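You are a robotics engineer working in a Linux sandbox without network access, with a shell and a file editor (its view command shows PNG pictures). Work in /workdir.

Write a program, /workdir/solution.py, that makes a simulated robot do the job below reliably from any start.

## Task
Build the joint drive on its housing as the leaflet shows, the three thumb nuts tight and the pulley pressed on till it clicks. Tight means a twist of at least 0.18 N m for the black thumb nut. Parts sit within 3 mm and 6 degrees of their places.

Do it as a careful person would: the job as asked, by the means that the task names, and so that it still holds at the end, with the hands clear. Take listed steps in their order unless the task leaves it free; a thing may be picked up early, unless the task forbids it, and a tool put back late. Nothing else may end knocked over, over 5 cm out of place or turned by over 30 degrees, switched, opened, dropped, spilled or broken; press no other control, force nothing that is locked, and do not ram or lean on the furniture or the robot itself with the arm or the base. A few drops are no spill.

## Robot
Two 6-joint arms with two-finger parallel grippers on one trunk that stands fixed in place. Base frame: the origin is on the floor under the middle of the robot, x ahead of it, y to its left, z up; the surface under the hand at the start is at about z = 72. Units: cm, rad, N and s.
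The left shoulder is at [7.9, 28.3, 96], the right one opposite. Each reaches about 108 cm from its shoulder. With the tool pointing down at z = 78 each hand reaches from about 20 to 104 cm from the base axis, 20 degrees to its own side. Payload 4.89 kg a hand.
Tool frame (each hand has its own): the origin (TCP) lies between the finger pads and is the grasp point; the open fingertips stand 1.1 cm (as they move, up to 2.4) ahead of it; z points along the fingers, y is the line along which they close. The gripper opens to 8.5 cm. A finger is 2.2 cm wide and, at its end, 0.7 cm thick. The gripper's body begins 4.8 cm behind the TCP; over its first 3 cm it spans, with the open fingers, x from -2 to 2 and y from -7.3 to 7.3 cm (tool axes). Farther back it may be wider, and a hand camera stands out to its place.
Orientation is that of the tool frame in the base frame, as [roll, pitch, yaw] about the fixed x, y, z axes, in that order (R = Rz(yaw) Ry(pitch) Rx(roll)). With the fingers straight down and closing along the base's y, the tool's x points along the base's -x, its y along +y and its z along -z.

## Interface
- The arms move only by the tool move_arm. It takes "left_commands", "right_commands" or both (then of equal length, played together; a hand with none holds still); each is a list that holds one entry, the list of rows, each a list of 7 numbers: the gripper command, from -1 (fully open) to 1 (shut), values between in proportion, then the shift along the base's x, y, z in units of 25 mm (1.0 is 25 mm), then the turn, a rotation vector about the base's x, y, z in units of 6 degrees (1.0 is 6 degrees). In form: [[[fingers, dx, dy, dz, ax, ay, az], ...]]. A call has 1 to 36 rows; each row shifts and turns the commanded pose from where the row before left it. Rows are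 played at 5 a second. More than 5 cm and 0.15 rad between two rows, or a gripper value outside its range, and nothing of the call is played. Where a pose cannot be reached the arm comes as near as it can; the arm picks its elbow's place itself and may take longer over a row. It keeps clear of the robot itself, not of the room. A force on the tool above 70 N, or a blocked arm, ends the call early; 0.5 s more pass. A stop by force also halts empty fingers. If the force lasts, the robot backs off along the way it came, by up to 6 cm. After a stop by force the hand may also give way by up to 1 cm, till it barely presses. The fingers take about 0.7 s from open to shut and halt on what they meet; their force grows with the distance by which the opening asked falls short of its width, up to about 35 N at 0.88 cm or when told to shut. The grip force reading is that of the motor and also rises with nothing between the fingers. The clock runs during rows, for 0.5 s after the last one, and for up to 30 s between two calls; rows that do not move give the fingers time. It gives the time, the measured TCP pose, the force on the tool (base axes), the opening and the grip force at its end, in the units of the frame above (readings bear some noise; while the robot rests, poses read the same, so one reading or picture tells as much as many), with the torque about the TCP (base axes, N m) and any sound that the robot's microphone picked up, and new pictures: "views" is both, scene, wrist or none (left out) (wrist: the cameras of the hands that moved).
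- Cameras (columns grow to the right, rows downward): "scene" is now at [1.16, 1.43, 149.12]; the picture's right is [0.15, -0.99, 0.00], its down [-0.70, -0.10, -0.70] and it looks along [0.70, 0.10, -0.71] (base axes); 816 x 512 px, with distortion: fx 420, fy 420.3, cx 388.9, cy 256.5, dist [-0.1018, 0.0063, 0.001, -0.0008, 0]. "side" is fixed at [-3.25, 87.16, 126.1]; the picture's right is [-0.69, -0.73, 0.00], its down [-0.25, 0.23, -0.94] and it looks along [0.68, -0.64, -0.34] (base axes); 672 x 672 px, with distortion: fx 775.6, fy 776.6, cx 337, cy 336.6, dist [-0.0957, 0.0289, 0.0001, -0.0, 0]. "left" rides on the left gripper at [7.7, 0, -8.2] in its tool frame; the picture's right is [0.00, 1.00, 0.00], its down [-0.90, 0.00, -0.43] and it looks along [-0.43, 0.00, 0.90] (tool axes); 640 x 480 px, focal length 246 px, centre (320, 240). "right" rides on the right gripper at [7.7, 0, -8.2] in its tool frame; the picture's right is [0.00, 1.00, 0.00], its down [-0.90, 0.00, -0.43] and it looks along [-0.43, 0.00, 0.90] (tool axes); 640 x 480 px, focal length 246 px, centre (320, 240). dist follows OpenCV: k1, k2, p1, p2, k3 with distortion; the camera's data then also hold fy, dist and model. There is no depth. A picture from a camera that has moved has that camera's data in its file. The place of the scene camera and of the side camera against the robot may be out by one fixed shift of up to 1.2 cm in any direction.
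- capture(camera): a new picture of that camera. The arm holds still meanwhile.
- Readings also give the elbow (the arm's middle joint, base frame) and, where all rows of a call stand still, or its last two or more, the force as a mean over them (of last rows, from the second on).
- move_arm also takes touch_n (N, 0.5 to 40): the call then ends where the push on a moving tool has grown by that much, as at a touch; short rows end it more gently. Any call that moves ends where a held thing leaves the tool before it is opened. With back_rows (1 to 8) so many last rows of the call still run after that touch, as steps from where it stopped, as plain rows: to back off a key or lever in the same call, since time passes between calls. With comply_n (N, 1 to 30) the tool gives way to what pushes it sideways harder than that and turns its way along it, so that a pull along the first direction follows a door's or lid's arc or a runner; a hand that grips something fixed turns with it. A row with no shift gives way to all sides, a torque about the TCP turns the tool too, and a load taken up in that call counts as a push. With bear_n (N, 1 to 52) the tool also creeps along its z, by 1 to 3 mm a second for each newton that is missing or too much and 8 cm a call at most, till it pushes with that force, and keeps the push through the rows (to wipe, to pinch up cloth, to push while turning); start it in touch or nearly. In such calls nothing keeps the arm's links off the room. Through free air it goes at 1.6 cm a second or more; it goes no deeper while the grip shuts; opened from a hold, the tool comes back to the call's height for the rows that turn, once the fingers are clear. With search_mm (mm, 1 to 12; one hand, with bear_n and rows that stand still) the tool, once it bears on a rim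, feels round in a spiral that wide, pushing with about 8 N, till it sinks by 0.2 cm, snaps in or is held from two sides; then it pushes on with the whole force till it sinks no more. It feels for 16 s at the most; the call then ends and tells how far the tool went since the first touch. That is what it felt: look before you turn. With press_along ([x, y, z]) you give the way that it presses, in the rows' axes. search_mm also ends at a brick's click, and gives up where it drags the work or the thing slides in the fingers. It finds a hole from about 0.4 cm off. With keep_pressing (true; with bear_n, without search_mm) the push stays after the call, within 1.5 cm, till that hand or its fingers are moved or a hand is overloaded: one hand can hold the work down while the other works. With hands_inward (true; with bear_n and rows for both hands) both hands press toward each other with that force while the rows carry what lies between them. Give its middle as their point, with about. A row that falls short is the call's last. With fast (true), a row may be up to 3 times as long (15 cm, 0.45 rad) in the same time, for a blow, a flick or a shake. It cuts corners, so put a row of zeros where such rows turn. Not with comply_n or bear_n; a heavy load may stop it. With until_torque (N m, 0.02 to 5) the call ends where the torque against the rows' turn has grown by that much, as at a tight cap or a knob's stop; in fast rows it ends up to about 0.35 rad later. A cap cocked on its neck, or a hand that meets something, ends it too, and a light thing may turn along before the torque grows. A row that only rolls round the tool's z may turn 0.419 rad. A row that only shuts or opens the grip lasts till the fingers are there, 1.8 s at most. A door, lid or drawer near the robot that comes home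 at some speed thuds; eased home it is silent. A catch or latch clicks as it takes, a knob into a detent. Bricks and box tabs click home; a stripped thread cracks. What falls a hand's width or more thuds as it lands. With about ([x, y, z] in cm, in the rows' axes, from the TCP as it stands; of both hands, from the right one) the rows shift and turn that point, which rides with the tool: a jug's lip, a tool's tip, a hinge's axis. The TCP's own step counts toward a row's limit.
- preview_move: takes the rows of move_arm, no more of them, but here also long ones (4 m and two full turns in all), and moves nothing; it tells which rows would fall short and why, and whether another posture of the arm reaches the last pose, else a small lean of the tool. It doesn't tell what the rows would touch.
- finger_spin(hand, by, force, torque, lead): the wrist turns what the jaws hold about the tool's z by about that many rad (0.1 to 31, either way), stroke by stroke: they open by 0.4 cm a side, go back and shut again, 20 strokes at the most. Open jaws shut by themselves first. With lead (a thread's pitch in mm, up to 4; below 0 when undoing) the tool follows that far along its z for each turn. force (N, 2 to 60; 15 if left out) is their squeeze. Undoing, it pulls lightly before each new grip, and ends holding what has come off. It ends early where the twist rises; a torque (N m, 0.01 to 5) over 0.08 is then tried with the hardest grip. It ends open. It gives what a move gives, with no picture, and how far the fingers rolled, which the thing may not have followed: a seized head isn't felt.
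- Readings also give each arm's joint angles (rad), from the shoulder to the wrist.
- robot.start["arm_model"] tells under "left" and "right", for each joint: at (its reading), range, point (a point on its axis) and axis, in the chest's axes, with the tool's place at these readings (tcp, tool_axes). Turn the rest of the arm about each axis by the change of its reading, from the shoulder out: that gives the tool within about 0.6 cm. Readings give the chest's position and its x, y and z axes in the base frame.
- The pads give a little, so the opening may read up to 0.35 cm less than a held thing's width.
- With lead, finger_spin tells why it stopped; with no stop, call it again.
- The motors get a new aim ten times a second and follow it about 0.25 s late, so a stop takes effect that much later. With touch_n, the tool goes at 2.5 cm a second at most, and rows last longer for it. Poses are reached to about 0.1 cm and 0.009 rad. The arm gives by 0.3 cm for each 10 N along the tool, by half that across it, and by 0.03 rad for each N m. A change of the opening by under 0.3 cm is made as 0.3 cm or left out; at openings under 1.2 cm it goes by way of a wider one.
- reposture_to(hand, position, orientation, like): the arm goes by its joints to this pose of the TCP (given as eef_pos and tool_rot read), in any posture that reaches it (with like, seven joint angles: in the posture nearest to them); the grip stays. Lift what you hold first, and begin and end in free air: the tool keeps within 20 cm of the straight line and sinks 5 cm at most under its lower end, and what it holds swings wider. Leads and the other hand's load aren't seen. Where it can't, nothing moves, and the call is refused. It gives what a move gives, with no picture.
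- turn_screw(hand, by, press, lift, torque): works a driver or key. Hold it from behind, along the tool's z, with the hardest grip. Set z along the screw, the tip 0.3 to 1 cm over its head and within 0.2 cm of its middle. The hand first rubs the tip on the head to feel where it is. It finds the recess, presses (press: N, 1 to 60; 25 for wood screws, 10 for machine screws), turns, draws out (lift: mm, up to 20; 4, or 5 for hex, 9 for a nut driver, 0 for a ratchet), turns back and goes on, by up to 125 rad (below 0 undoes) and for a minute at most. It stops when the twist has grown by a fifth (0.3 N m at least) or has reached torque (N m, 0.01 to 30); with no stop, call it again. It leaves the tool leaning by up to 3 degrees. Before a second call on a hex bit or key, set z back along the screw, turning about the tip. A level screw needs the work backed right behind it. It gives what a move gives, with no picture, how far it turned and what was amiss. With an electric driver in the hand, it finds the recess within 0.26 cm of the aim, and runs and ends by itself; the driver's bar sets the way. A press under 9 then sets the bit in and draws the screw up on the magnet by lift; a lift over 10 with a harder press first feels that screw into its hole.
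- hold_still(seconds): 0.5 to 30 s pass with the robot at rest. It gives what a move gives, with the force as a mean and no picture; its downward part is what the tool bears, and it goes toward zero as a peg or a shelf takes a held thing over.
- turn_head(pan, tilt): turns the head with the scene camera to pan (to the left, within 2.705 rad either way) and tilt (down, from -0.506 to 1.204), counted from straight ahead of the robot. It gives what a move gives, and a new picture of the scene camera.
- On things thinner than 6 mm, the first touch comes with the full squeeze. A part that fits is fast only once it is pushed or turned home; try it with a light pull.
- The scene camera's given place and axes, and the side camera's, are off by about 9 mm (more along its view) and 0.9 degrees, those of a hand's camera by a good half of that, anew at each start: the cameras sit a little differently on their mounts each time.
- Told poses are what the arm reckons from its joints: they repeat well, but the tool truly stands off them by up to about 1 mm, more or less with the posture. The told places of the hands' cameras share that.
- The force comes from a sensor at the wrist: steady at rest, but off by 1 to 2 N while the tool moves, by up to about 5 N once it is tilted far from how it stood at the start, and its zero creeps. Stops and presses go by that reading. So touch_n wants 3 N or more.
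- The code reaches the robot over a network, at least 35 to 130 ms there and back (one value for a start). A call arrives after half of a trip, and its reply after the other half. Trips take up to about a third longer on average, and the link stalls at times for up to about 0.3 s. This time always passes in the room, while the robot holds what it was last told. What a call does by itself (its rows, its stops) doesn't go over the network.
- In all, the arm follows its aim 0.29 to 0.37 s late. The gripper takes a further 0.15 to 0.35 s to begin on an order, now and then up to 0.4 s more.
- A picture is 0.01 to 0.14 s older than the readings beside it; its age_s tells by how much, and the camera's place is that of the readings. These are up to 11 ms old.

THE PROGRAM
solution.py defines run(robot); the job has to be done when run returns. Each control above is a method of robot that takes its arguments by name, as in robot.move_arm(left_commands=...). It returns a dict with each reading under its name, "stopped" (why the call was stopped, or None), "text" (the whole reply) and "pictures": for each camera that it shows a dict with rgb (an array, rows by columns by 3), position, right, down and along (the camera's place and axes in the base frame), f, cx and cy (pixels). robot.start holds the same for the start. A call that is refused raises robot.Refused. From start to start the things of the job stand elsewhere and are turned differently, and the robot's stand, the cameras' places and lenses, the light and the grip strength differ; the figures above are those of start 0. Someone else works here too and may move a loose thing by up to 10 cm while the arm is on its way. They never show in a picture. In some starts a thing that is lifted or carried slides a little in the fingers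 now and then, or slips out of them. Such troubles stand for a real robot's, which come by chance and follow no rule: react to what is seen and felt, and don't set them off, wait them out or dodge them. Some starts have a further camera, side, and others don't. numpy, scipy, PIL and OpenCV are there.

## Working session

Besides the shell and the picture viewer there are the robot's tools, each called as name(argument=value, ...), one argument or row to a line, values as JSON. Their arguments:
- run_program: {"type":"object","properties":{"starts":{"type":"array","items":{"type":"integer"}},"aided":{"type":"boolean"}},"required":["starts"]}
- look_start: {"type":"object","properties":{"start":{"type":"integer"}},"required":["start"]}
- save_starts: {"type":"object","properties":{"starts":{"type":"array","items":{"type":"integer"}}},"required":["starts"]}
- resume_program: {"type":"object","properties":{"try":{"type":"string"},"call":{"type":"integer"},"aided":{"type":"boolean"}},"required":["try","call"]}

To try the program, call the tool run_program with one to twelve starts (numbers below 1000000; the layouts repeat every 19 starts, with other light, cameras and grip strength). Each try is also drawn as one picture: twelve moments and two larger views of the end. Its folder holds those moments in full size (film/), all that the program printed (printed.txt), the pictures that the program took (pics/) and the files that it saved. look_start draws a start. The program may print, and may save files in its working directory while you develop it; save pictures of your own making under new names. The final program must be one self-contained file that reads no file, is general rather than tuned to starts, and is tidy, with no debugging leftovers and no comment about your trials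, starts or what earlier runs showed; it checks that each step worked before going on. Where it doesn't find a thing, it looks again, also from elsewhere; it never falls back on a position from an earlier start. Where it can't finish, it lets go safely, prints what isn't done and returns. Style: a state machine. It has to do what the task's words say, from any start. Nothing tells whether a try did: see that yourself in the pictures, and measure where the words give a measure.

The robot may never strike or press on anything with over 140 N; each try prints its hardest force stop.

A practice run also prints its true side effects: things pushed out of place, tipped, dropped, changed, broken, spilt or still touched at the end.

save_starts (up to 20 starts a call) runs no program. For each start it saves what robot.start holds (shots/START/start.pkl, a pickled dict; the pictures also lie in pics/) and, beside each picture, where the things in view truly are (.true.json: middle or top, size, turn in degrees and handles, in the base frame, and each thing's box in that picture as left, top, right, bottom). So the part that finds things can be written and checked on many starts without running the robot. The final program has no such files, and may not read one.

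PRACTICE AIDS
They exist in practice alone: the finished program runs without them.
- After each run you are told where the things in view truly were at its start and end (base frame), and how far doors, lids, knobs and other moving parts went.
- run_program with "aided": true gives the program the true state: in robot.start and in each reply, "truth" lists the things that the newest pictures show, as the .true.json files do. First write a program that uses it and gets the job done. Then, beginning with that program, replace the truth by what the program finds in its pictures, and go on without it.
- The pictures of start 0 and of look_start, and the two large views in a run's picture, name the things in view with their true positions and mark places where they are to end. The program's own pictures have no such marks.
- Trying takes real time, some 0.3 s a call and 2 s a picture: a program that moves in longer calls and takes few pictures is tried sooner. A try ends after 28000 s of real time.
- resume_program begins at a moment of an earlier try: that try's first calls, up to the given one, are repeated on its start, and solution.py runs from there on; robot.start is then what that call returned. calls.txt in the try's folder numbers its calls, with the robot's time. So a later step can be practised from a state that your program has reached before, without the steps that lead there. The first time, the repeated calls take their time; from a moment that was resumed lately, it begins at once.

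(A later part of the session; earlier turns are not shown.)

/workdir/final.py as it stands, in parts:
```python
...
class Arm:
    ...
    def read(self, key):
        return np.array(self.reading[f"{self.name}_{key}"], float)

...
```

View /workdir/my/ends_041.png

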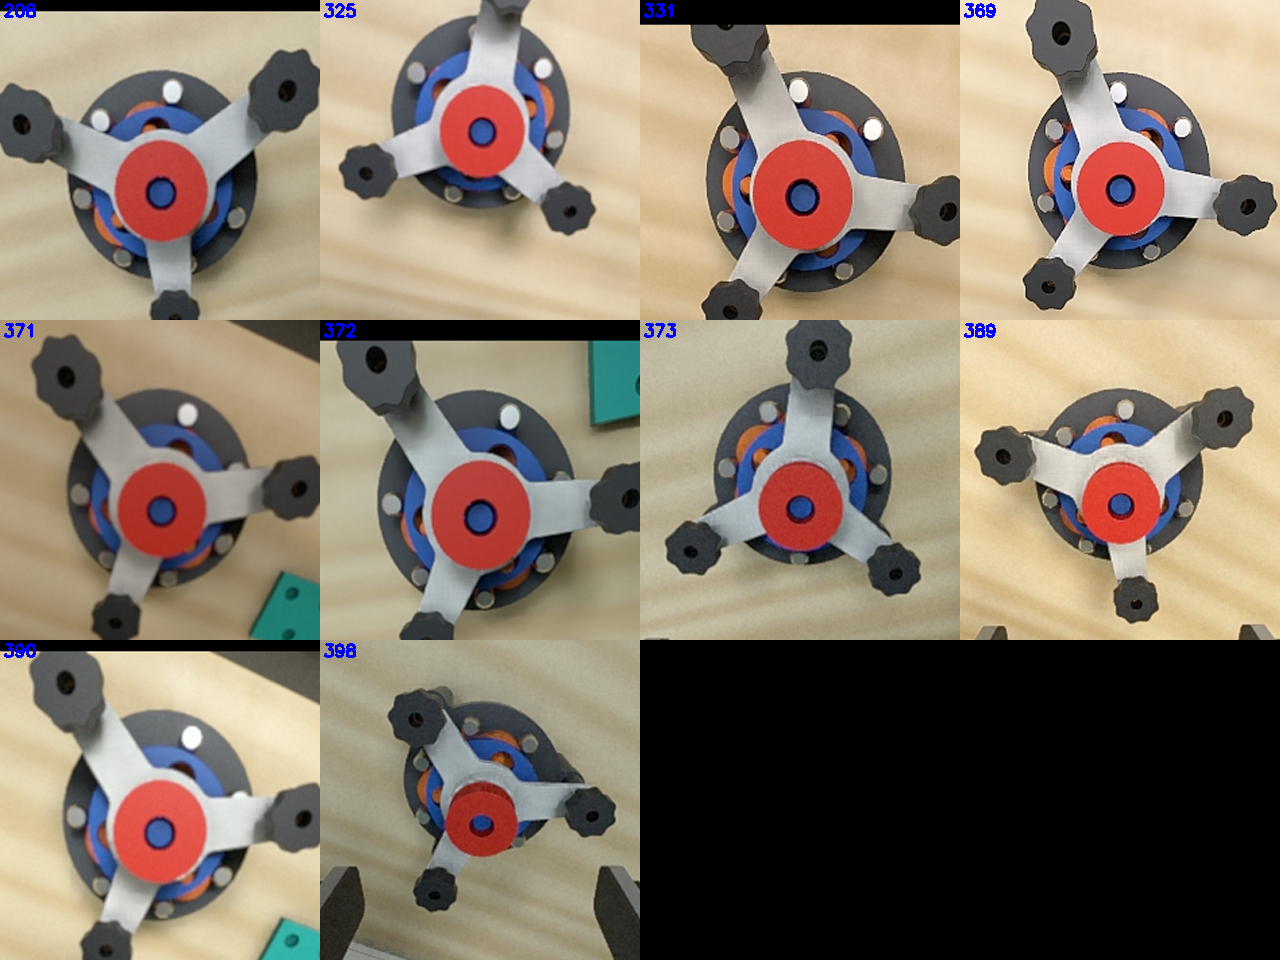

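```bash
cd /workdir; cat build.sh; cat src/00_head.py src/40_arm.py src/50_plan.py; grep -nE "DEBUG|truth|open\(|pickle|import " final.py
```

```text
#!/bin/bash
cd /workdir; cat src/*.py | grep -v DEBUG > final.py; (cat src/*.py; echo; echo "DEBUG = []") > drive.py
"""Builds the joint drive on its housing.

Both hand cameras survey the bench and are calibrated on the housing. Then, in the leaflet's order, each part is looked
at from near, picked up, lined up with its seat in one picture, lowered by touch and checked in another picture. The
nuts are run down, and tightened while the other hand holds the drive; the pulley is pressed till it clicks. A thing
that has slid in the fingers, has fallen over or is out of one arm's reach is first stood on a free spot. A part that
is missing is looked for anew, on the bench and on the drive.

Lengths are in cm and angles in rad. Poses are 4 x 4 matrices; a part's origin is the middle of its foot.
"""
import itertools
import math
from collections import namedtuple

import cv2
import numpy as np
from numpy.linalg import inv
from scipy import ndimage
from scipy.optimize import least_squares
from scipy.spatial import ConvexHull, QhullError
from scipy.spatial.transform import Rotation
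from scipy.stats import theilslopes

TAU = 2 * math.pi


# ---------------------------------------------------------------- the arms

WIDE_OPEN = 8.5
WRIST_RANGE = 2.9
ROW_UNITS = np.repeat([2.5, math.radians(6)], 3)


class Arm:
    """One arm with its gripper and camera. It keeps track of the commanded pose, since rows are relative."""

    def __init__(self, robot, name):
        self.robot, self.name, self.reading = robot, name, robot.start
        model = robot.start["arm_model"][name]
        joints, tcp = np.array(model["point"]), np.array(model["tcp"])
        self.base = joints[0] + robot.start["chest position"]
        self.side_step = (tcp - joints[0]) @ model["axis"][1]
        self.span = sum(np.linalg.norm(np.cross(joints[b] - joints[a], model["axis"][1])) for a, b in ((1, 3), (3, 4)))
        self.wrist_link = abs((tcp - joints[5]) @ model["axis"][5])
        self.tool_length = abs((tcp - joints[5]) @ model["axis"][6])
        self.aim = self.pose
        self.asked_opening = WIDE_OPEN
        self.mounts = []
        self.correction = np.eye(4)
        self.side = math.copysign(1, self.base[1])
        self.parking = np.array([43, 52 * self.side, 100, 0, 0])

    def read(self, key):
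        return np.array(self.reading[f"{self.name}_{key}"], float)

    @property
    def pose(self):
        return frame(self.read("eef_pos"), Rotation.from_euler("xyz", self.read("tool_rot")).as_rotvec())

    @property
    def stance(self):
        return stance_of(self.aim)

    @property
    def opening(self):
        return float(self.read("opening"))

    def posture(self, stance):
        """The arm's heading, the reach it has to spare and the wrist's roll at a stance."""
        tool = tool_frame(stance)
        wrist = tool[:3, 3] - self.tool_length * tool[:3, 2] - self.base
        out = max(math.hypot(wrist[0], wrist[1]), abs(self.side_step))
        heading = math.atan2(wrist[1], wrist[0]) - math.asin(self.side_step / out)
        link = unit(np.cross(tool[:3, 2], [-math.sin(heading), math.cos(heading), 0]))
        elbow_span = math.sqrt(max(0.0, ((wrist - self.wrist_link * link) ** 2).sum() - self.side_step ** 2))
        return heading, self.span - elbow_span, math.atan2(link @ tool[:3, 1], -link @ tool[:3, 0])

    def reaches(self, stance, spare=0.7):
        """Whether the arm can take a stance, well clear of the other hand at its parking place."""
        heading, left_over, roll = self.posture(stance)
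        return (spare < left_over < 52 and max(abs(roll), abs(wrap(stance[3] - heading))) < WRIST_RANGE
                and np.linalg.norm(stance[:2] - self.parking[:2] * [1, -1]) > 24)

    def unwound(self, stance):
        """The stance with its yaw counted the way round that the wrist can turn."""
        heading = self.posture(stance)[0]
        return np.array([*stance[:3], heading + wrap(stance[3] - heading), stance[4]])

    def move(self, *stances, opening=None, step=4.5, rest=0, **options):
        """Goes through stances in rows of at most step cm, then rests for some rows. Tells why it stopped, if so."""
        if opening is not None:
            self.asked_opening = min(opening, WIDE_OPEN)
        path, here = [], self.unwound(self.stance)
        for there in map(self.unwound, stances):
            leg = there - here
            count = max(1, math.ceil(max(np.linalg.norm(leg[:3]) / step, np.linalg.norm(leg[3:]) / 0.14)))
            path += [tool_frame(here + leg * k / count) for k in range(1, count + 1)]
            here = there
        path += [path[-1] if path else self.aim] * rest
        for first in range(0, len(path), 36):
            stopped = self.play(path[first:first + 36], options)
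            if stopped:
                return stopped
        return None

    def play(self, poses, options):
        """Plays one row to each pose, and notes where that leaves the commanded pose. Tells why it stopped, if so."""
        poses = [self.aim] + poses
        fingers = float(1 - 2 * self.asked_opening / WIDE_OPEN)
        rows = [[fingers, *(step_between(a, b) / ROW_UNITS).tolist()] for a, b in zip(poses, poses[1:])]
        self.reading = self.robot.move_arm(**{f"{self.name}_commands": [rows]}, **options)
        stopped = self.reading["stopped"] or ("out of reach" if "out of reach" in self.reading["text"] else None)
        self.aim = poses[-1]
        if stopped and "as far along as the tool got" in stopped:
            self.aim = self.nearest_on(poses)
        elif stopped or "bear_n" in options:
            self.aim = self.pose
        elif np.linalg.norm(self.read("contact_force")) < 2.5:
            gap = step_between(self.aim, self.pose)
            self.aim = stepped(self.aim, gap * (1.0 if np.linalg.norm(gap[:3]) > 0.25 else 0.2))
        return stopped

    def nearest_on(self, poses):
        """The pose on a played path where the tool has come to rest."""
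        here, options = self.pose, []
        for a, b in zip(poses, poses[1:]):
            leg, gap = step_between(a, b), step_between(a, here)
            share = np.clip(gap @ leg / max(leg @ leg, 1e-9), 0, 1)
            options.append((np.linalg.norm(gap - share * leg), stepped(a, share * leg)))
        return min(options, key=lambda option: option[0])[1]

    def set_fingers(self, opening):
        """Opens or shuts the fingers and waits till they are there."""
        return self.move(opening=opening, rest=1)

    def look(self):
        """Takes a picture. The camera's told place on the tool is averaged over all pictures, against the noise."""
        picture = self.robot.capture(camera=self.name)["pictures"][self.name]
        self.mounts.append(inv(self.pose) @ camera_pose(picture))
        return View(picture, mean_pose(self.mounts), self.opening, self.correction)


# ---------------------------------------------------------------- planning

# How a shape is held: across which width, with the fingertips how far above its foot, at which yaws against its own,
# and how far ahead of its middle the fingers may close.
Grip = namedtuple("Grip", "width height yaws offsets")
GRIPS = {
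    "housing": Grip(0.8, 5.7, turns(4), (0,)),
    "cam": Grip(1.92, 0.2, turns(24), (0,)),
    "bearing": Grip(3.2, 0.2, turns(24), (0,)),
    "pin": Grip(1.0, 1.4, turns(24), (0, 0.3, -0.3, 0.45, -0.45)),
    "lying pin": Grip(1.0, 0.15, turns(2), (0.7, -0.7)),
    "disc": Grip(5.4, 1.6, turns(6), (0,)),
    "flange": Grip(2.4, 1.5, turns(24), (0,)),
    "cover": Grip(3.8, 0.75, turns(24), (0,)),
    "nut": Grip(2.4, 0.9, turns(8) + TAU / 16, (0,)),
    "lying nut": Grip(2.4, 0.15, turns(2), (0, 0.3, -0.3)),
    "leaning nut": Grip(2.4, 0.15, turns(2), (0, 0.3, -0.3)),
    "upturned nut": Grip(2.4, 0.15, turns(8), (0, 0.5, -0.5)),
    "pulley": Grip(3.6, 0.2, turns(24), (0,)),
}
# Grips for a thing in a tight spot that is only to be set down elsewhere: a round one at any yaw and off its middle,
# a lying pin by its ends.
ROUGH_GRIPS = {name: GRIPS[name]._replace(yaws=turns(32), offsets=(0, 0.4, -0.4))
               for name in ("cam", "bearing", "flange", "cover", "nut", "pulley")}
ROUGH_GRIPS["lying pin"] = Grip(2.4, 0.15, turns(2) + TAU / 4, (0, 0.4, -0.4, 0.8, -0.8))
TIPPING_LEANS, REACHING_LEANS = (-0.96, -0.79, -0.54, 0.54, 0.61, 0.79), np.arange(0, 0.8, 0.125)
RELEASE = 0.8
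HOLDER_TIP = (0.98, 0, 2.26)
CAMERA_PLACE = (7.7, 0, -8.2)

Grasp = namedtuple("Grasp", "merit stance grip opening load")
Placing = namedtuple("Placing", "merit stance target")
Transfer = namedtuple("Transfer", "merit arm grasp direct")
Bracing = namedtuple("Bracing", "merit worker least_yaw most_yaw holder stance")


def best_of(options):
    return max(options, key=lambda option: option.merit, default=None)


def gripper_balls(opening):
    """Balls (x, y, z, r) that fill the gripper, in the tool frame."""
    half, tip = opening / 2, tip_reach(opening)
    side = [(x, half + 0.33, tip - back, 0.33) for back in (0.33, 1.2, 2.4) for x in np.linspace(-0.75, 0.75, 5)]
    side += [(x, half + 0.75, tip - back, 0.5) for back in (1.2, 2.3, 3.4) for x in (-0.5, 0, 0.5)]
    side += [(0, half + 1.5, tip - 5.7, 1.8), (0, 2.5, -6.8, 2.0), (0, 3.8 + 0.35 * half, -6.8, 2.0)]
    middle = [(0, 0, -6.8, 2.0), (0, 0, -12, 3.8), (0, 0, -18, 4.5), (0, 0, -25, 5.5),
              (-3.3, 0, -10.2, 2.1), (5.0, 0, -11, 2.3), (8.1, 0, -10, 2.3)]
    return np.r_[side, np.array(side) * [1, -1, 1, 1], middle]


def load_balls(shape, in_hand):
    """Balls that stand for a held thing, in the tool frame."""
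    x, y, radius, low, _ = shape.columns.T
    return np.c_[apply(in_hand, np.c_[x, y, low + radius]), radius]


def placed(balls, stance):
    return np.c_[apply(tool_frame(stance), balls[:, :3]), balls[:, 3]]


def gaps(balls, columns):
    """The sideways and the upward gap between each ball and each column that is near."""
    columns = columns[np.linalg.norm(columns[:, :2] - balls[0, :2], axis=1) < 32]
    sideways = np.linalg.norm(balls[:, None, :2] - columns[:, :2], axis=-1) - balls[:, 3:] - columns[:, 2]
    return sideways, (balls[:, 2] - balls[:, 3])[:, None] - columns[:, 4]


def stance_for(target, in_hand):
    """The stance that brings a held thing to a pose."""
    stance = stance_of(target @ inv(in_hand))
    stance[:3] += target[:3, 3] - apply(tool_frame(stance), in_hand[:3, 3])
    return stance


def grasp_stance(thing, yaw, lean=0.0, offset=0.0, grips=GRIPS):
    """The stance in which the fingers close on a thing; when they lean against its axis, their lower corners do."""
    grip = grips[thing.shape.name]
    corner = 0.45 * np.clip(lean / 0.35, -1, 1)
    height = grip.height + 0.4 + (0.7 - abs(corner)) * abs(math.sin(lean))
    slant = thing.pose @ upright(0, 0, 0, -yaw_of(thing.pose))
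    stance = np.r_[0, 0, 0, stance_of(slant @ tool_frame((0, 0, 0, yaw, lean)))[3:]]
    stance[:3] = (apply(slant, np.r_[polar(offset, yaw), height])
                  - apply(tool_frame(stance), (corner, 0, tip_reach(grip.width) - 0.4)))
    return stance


def raised(stance, height):
    return stance + [0, 0, height, 0, 0]


class Planner:
    """Chooses arms, stances and routes that keep clear of what stands on the bench."""

    def __init__(self, bench, arms):
        self.bench, self.arms = bench, arms

    def clearance(self, stance, openings, columns):
        """The gripper's least sideways gap at a stance; below zero if it would meet something or the bench."""
        balls = placed(np.concatenate([gripper_balls(opening) for opening in openings]), stance)
        if (balls[:, 2] - 1.2 * balls[:, 3]).min() < self.bench.level:
            return -1.0
        sideways, upward = gaps(balls, columns)
        return sideways[upward < 0.3 * balls[:, 3:]].min(initial=9.0)

    def safe_height(self, stance, balls, columns, floor):
        """The least height of the TCP at which all balls stay above a floor and above what is near them."""
        balls = placed(balls, stance)
        sideways, upward = gaps(balls, columns)
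        over_floor = (balls[:, 2] - balls[:, 3]).min() - self.bench.level - floor
        return stance[2] - min(over_floor, upward[sideways < 1.5].min(initial=99) - 0.9)

    def route(self, arm, goal, balls, columns, floor):
        """Stances that lead up, over whatever is in the way, and down to a goal, all within the arm's reach."""
        start, goal = arm.unwound(arm.stance), arm.unwound(goal)
        leg = goal - start
        count = math.ceil(max(np.linalg.norm(leg[:2]) / 3.5, np.linalg.norm(leg[3:]) / 0.135, 0.1))
        path = np.linspace(start, goal, count + 1)
        for stance in path[1:-1]:
            stance[:2] += unit(arm.base[:2] - stance[:2]) * max(0.0, 0.5 - arm.posture(raised(stance, 6))[1])
        needed = np.array([max(self.safe_height(stance, balls, columns, floor), path[:, 2].min()) for stance in path])
        needed[[0, -1]] = np.maximum(needed[[0, -1]], (start[2], goal[2]))
        steps_between = np.abs(np.arange(count + 1)[:, None] - np.arange(count + 1))
        path[:, 2] = (needed - 2.8 * np.maximum(steps_between - 1, 0)).max(1)
        return [*path, goal]

    def viewpoint(self, arm, thing, liked_turn):
        """A stance from which the camera sees a thing from near and from straight above, as far as possible."""
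        shape, spot = thing.shape, thing.pose[:3, 3]
        columns, hiding = columns_of(self.bench.things()), columns_of(self.bench.things(thing))
        points, balls = apply(thing.pose, shape.rims[:, 12::3].reshape(-1, 3)), gripper_balls(WIDE_OPEN)
        heading = arm.posture(np.r_[spot, 0, 0])[0]
        options = []
        for turn, ahead, lean in itertools.product(np.linspace(-1.5, 1.5, 7), (7.7, 4, 0, -4, -8, -12), (0, 0.3)):
            stance = np.r_[spot[:2] + polar(ahead, heading + turn), spot[2], heading + turn, lean]
            stance[2] = self.safe_height(stance, balls, columns, spot[2] - self.bench.level + 5.5 + 0.4 * shape.radius)
            if arm.reaches(stance):
                tool = tool_frame(stance)
                eye = apply(tool, CAMERA_PLACE)
                seen = unhidden(tool, WIDE_OPEN, eye, points, hiding).mean()
                cost = np.linalg.norm(eye - spot) + np.linalg.norm(eye[:2] - spot[:2]) + 2 * abs(turn - liked_turn)
                options.append(Placing(40 * seen - cost, stance, None))
        return best_of(options)

    def grasps(self, thing, leans, righting=False, grips=GRIPS):
        """The ways to close the fingers on a thing without meeting anything else, and so to right it, if asked."""
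        shape, grip = thing.shape, grips.get(thing.shape.name)
        if not grip or righting and not shape.righted:
            return
        columns = columns_of(self.bench.things(thing))
        for turn, lean, offset in itertools.product(grip.yaws, leans, grip.offsets):
            stance = grasp_stance(thing, yaw_of(thing.pose) + turn, lean, offset, grips)
            if not any(arm.reaches(stance) for arm in self.arms):
                continue
            hold = inv(tool_frame(stance)) @ thing.pose @ upright(0, 0, 0, 0 if shape.symmetry else turn)
            loads = [Thing(shape.righted, hold @ stand) for stand in shape.stands] if righting else [Thing(shape, hold)]
            loads = [load for load in loads if self.can_stand(load, grip.width)]
            for play in (1.8, 1.0):
                clear = self.clearance(stance, (grip.width, grip.width + play), columns)
                if clear > 0.2:
                    merit = min(clear, 1.2) + 0.5 * play - 0.6 * abs(offset) - 2 * abs(lean) - 10 * abs(hold[1, 2])
                    yield from (Grasp(merit, stance, grip, grip.width + play, load) for load in loads)

    def can_stand(self, load, width):
        """Whether the fingers meet a thing at about one height, and can stand it on the bare bench."""
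        stance = stance_for(upright(0, 0, self.bench.level), load.pose)
        return (abs(load.pose[1, 2]) * width < 0.7 and -1 < stance[4] < 0.8
                and self.clearance(stance, (width,), np.zeros((0, 5))) > 0)

    def seatings(self, thing, in_hand):
        """The ways to bring a held part to a free seat on the housing without meeting anything else."""
        kind, width = thing.shape.kind, GRIPS[thing.shape.name].width
        columns = columns_of(self.bench.things(thing))
        keyed = thing.shape.symmetry and kind != "nut"
        yaws = turns(round(TAU / thing.shape.symmetry) if keyed else 28)
        options = []
        for place, yaw in itertools.product(self.bench.open_places(kind), yaws):
            stance = stance_for(self.bench.housing @ upright(*place, yaw), in_hand)
            clear = self.clearance(raised(stance, 0.15), (width, width + RELEASE), columns)
            if clear > 0:
                options.append(Placing(4 * min(clear, 0.6), stance, upright(*place, yaw)))
        return options

    def for_arm(self, arm, options, from_yaw=None):
        """The options that an arm can reach, marked down for how far its wrist has to turn."""
        for option in options:
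            if arm.reaches(option.stance, 0.5) and arm.reaches(raised(option.stance, 4.5), 0.2):
                heading, spare, _ = arm.posture(option.stance)
                yaw = arm.unwound(option.stance)[3]
                turning = 0.15 * abs(yaw - heading) + (0 if from_yaw is None else 0.08 * abs(yaw - from_yaw))
                yield option._replace(merit=option.merit - turning + 0.15 * min(spare, 3))

    def transfer(self, thing, due, preferred):
        """How to take a thing: to its seat if it is due and one arm can, else to be set down, upright and in reach."""
        for options in (self.direct(thing) if due else (), self.staged(thing, TIPPING_LEANS, True),
                        self.staged(thing, REACHING_LEANS), self.staged(thing, REACHING_LEANS, grips=ROUGH_GRIPS)):
            best = best_of(option._replace(merit=option.merit + 0.6 * (option.arm is preferred)) for option in options)
            if best:
                return best
        return None

    def direct(self, thing):
        grasps, seatings = list(self.grasps(thing, (0,))), {}
        for arm in self.arms:
            for grasp in self.for_arm(arm, grasps):
                key = tuple(grasp.load.pose.round(2).ravel())
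                if key not in seatings:
                    seatings[key] = self.seatings(thing, grasp.load.pose)
                if (arm, key) not in seatings:
                    seatings[arm, key] = best_of(self.for_arm(arm, seatings[key]))
                if seatings[arm, key]:
                    yield Transfer(grasp.merit + seatings[arm, key].merit, arm, grasp, True)

    def staged(self, thing, leans, righting=False, grips=GRIPS):
        grasps = list(self.grasps(thing, leans, righting, grips))
        for arm in self.arms:
            for grasp in sorted(self.for_arm(arm, grasps), key=lambda grasp: -grasp.merit)[:6]:
                if self.staging(arm, thing, grasp.load, grasp.grip.width):
                    yield Transfer(grasp.merit, arm, grasp, False)
                    break

    def workable(self, spots, limit=90.1):
        """Whether a housing at these spots has its middle in reach of both arms and each stud in reach of one."""
        bases = np.array([arm.base[:2] for arm in self.arms])
        middles = np.linalg.norm(spots[..., None, :] - bases, axis=-1)
        studs = np.linalg.norm((spots[..., None, :] + polar(POST_RING, turns(12)))[..., None, :] - bases, axis=-1)
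        return (middles.max(-1) < limit + 1.5) & (studs.min(-1).max(-1) < limit) & (middles.min(-1) > 58)

    def staging(self, arm, thing, load, width):
        """Where to stand a held thing on the bench so that both arms can get at it."""
        (shape, in_hand), bench = load, self.bench
        spots = np.mgrid[53:88:1.5, -30:30.1:1.5].reshape(2, -1).T
        spots = spots[self.workable(spots, 87) & (bench.inset(spots) > shape.radius + 5)]
        room = bench.room(spots, thing) - shape.radius
        merits = np.minimum(room, 4.5) - 0.06 * np.linalg.norm(spots - thing.pose[:2, 3], axis=1)
        if shape.kind != "housing":
            merits -= 0.4 * np.maximum(14 + shape.radius - np.linalg.norm(spots - bench.housing[:2, 3], axis=1), 0)
        columns = columns_of(bench.things(thing))
        for k in [k for k in np.argsort(-merits) if room[k] > 0.8][:12]:
            options = []
            for yaw in turns(16):
                target = upright(*spots[k], bench.level, yaw)
                stance = stance_for(target, in_hand)
                clear = self.clearance(raised(stance, 0.2), (width, width + RELEASE), columns)
                if clear > 0.4:
                    options.append(Placing(min(clear, 1.5), stance, target))
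            for choice in sorted(self.for_arm(arm, options), key=lambda choice: -choice.merit):
                if not shape.righted or self.can_right(Thing(shape, choice.target)):
                    return choice
        return None

    def can_right(self, thing):
        grasps = list(self.grasps(thing, TIPPING_LEANS, True))
        return any(next(self.for_arm(arm, grasps), None) for arm in self.arms)

    def bracing(self, nut):
        """How one hand holds the drive down by another nut, and through which yaws the other can turn this one."""
        others = [thing for thing in self.bench.mounted() if thing.shape.kind == "nut" and apart(thing, nut) > 1]
        columns, options = columns_of(self.bench.things()), []
        for (worker, holder), other, swing in itertools.product(
                (self.arms, self.arms[::-1]), others, np.radians(np.arange(30, 121, 15))):
            stance = np.array([0, 0, 0, -holder.side * swing, TAU / 8])
            stance[:3] = apply(other.pose, (0, 0, other.shape.height)) - apply(tool_frame(stance), HOLDER_TIP)
            if not holder.reaches(stance) or not holder.reaches(raised(stance, 4)):
                continue
            if self.clearance(raised(stance, 0.5), (0,), columns) < 0.3:
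                continue
            holding = placed(gripper_balls(0), stance)
            heading = worker.posture(grasp_stance(nut, 0.0))[0]
            yaws, spaces = heading + np.linspace(-2.7, 2.7, 28), []
            for yaw in yaws:
                turning = placed(gripper_balls(3.5), grasp_stance(nut, yaw))
                gap = np.linalg.norm(turning[:, None, :3] - holding[:, :3], axis=-1) - turning[:, 3:] - holding[:, 3]
                spaces.append(gap.min() if worker.reaches(grasp_stance(nut, yaw), 0.4) else -1)
            for first in range(len(yaws) - 16):
                space = min(spaces[first:first + 17])
                if space > 1.5:
                    merit = min(space, 5) - 1.5 * abs(swing - 1.3) - 0.2 * abs(yaws[first + 8] - heading)
                    options.append(Bracing(merit, worker, yaws[first], yaws[first + 16], holder, stance))
        return best_of(options)
11:import itertools
12:import math
13:from collections import namedtuple
15:import cv2
16:import numpy as np
17:from numpy.linalg import inv
18:from scipy import ndimage
19:from scipy.optimize import least_squares
20:from scipy.spatial import ConvexHull, QhullError
21:from scipy.spatial.transform import Rotation
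22:from scipy.stats import theilslopes
```

```bash
cd /workdir; cp final.py solution.py; cmp solution.py my/final_041.py && python3 -c "import ast;ast.parse(open('solution.py').read());print('ok')"
```

```text
ok
```

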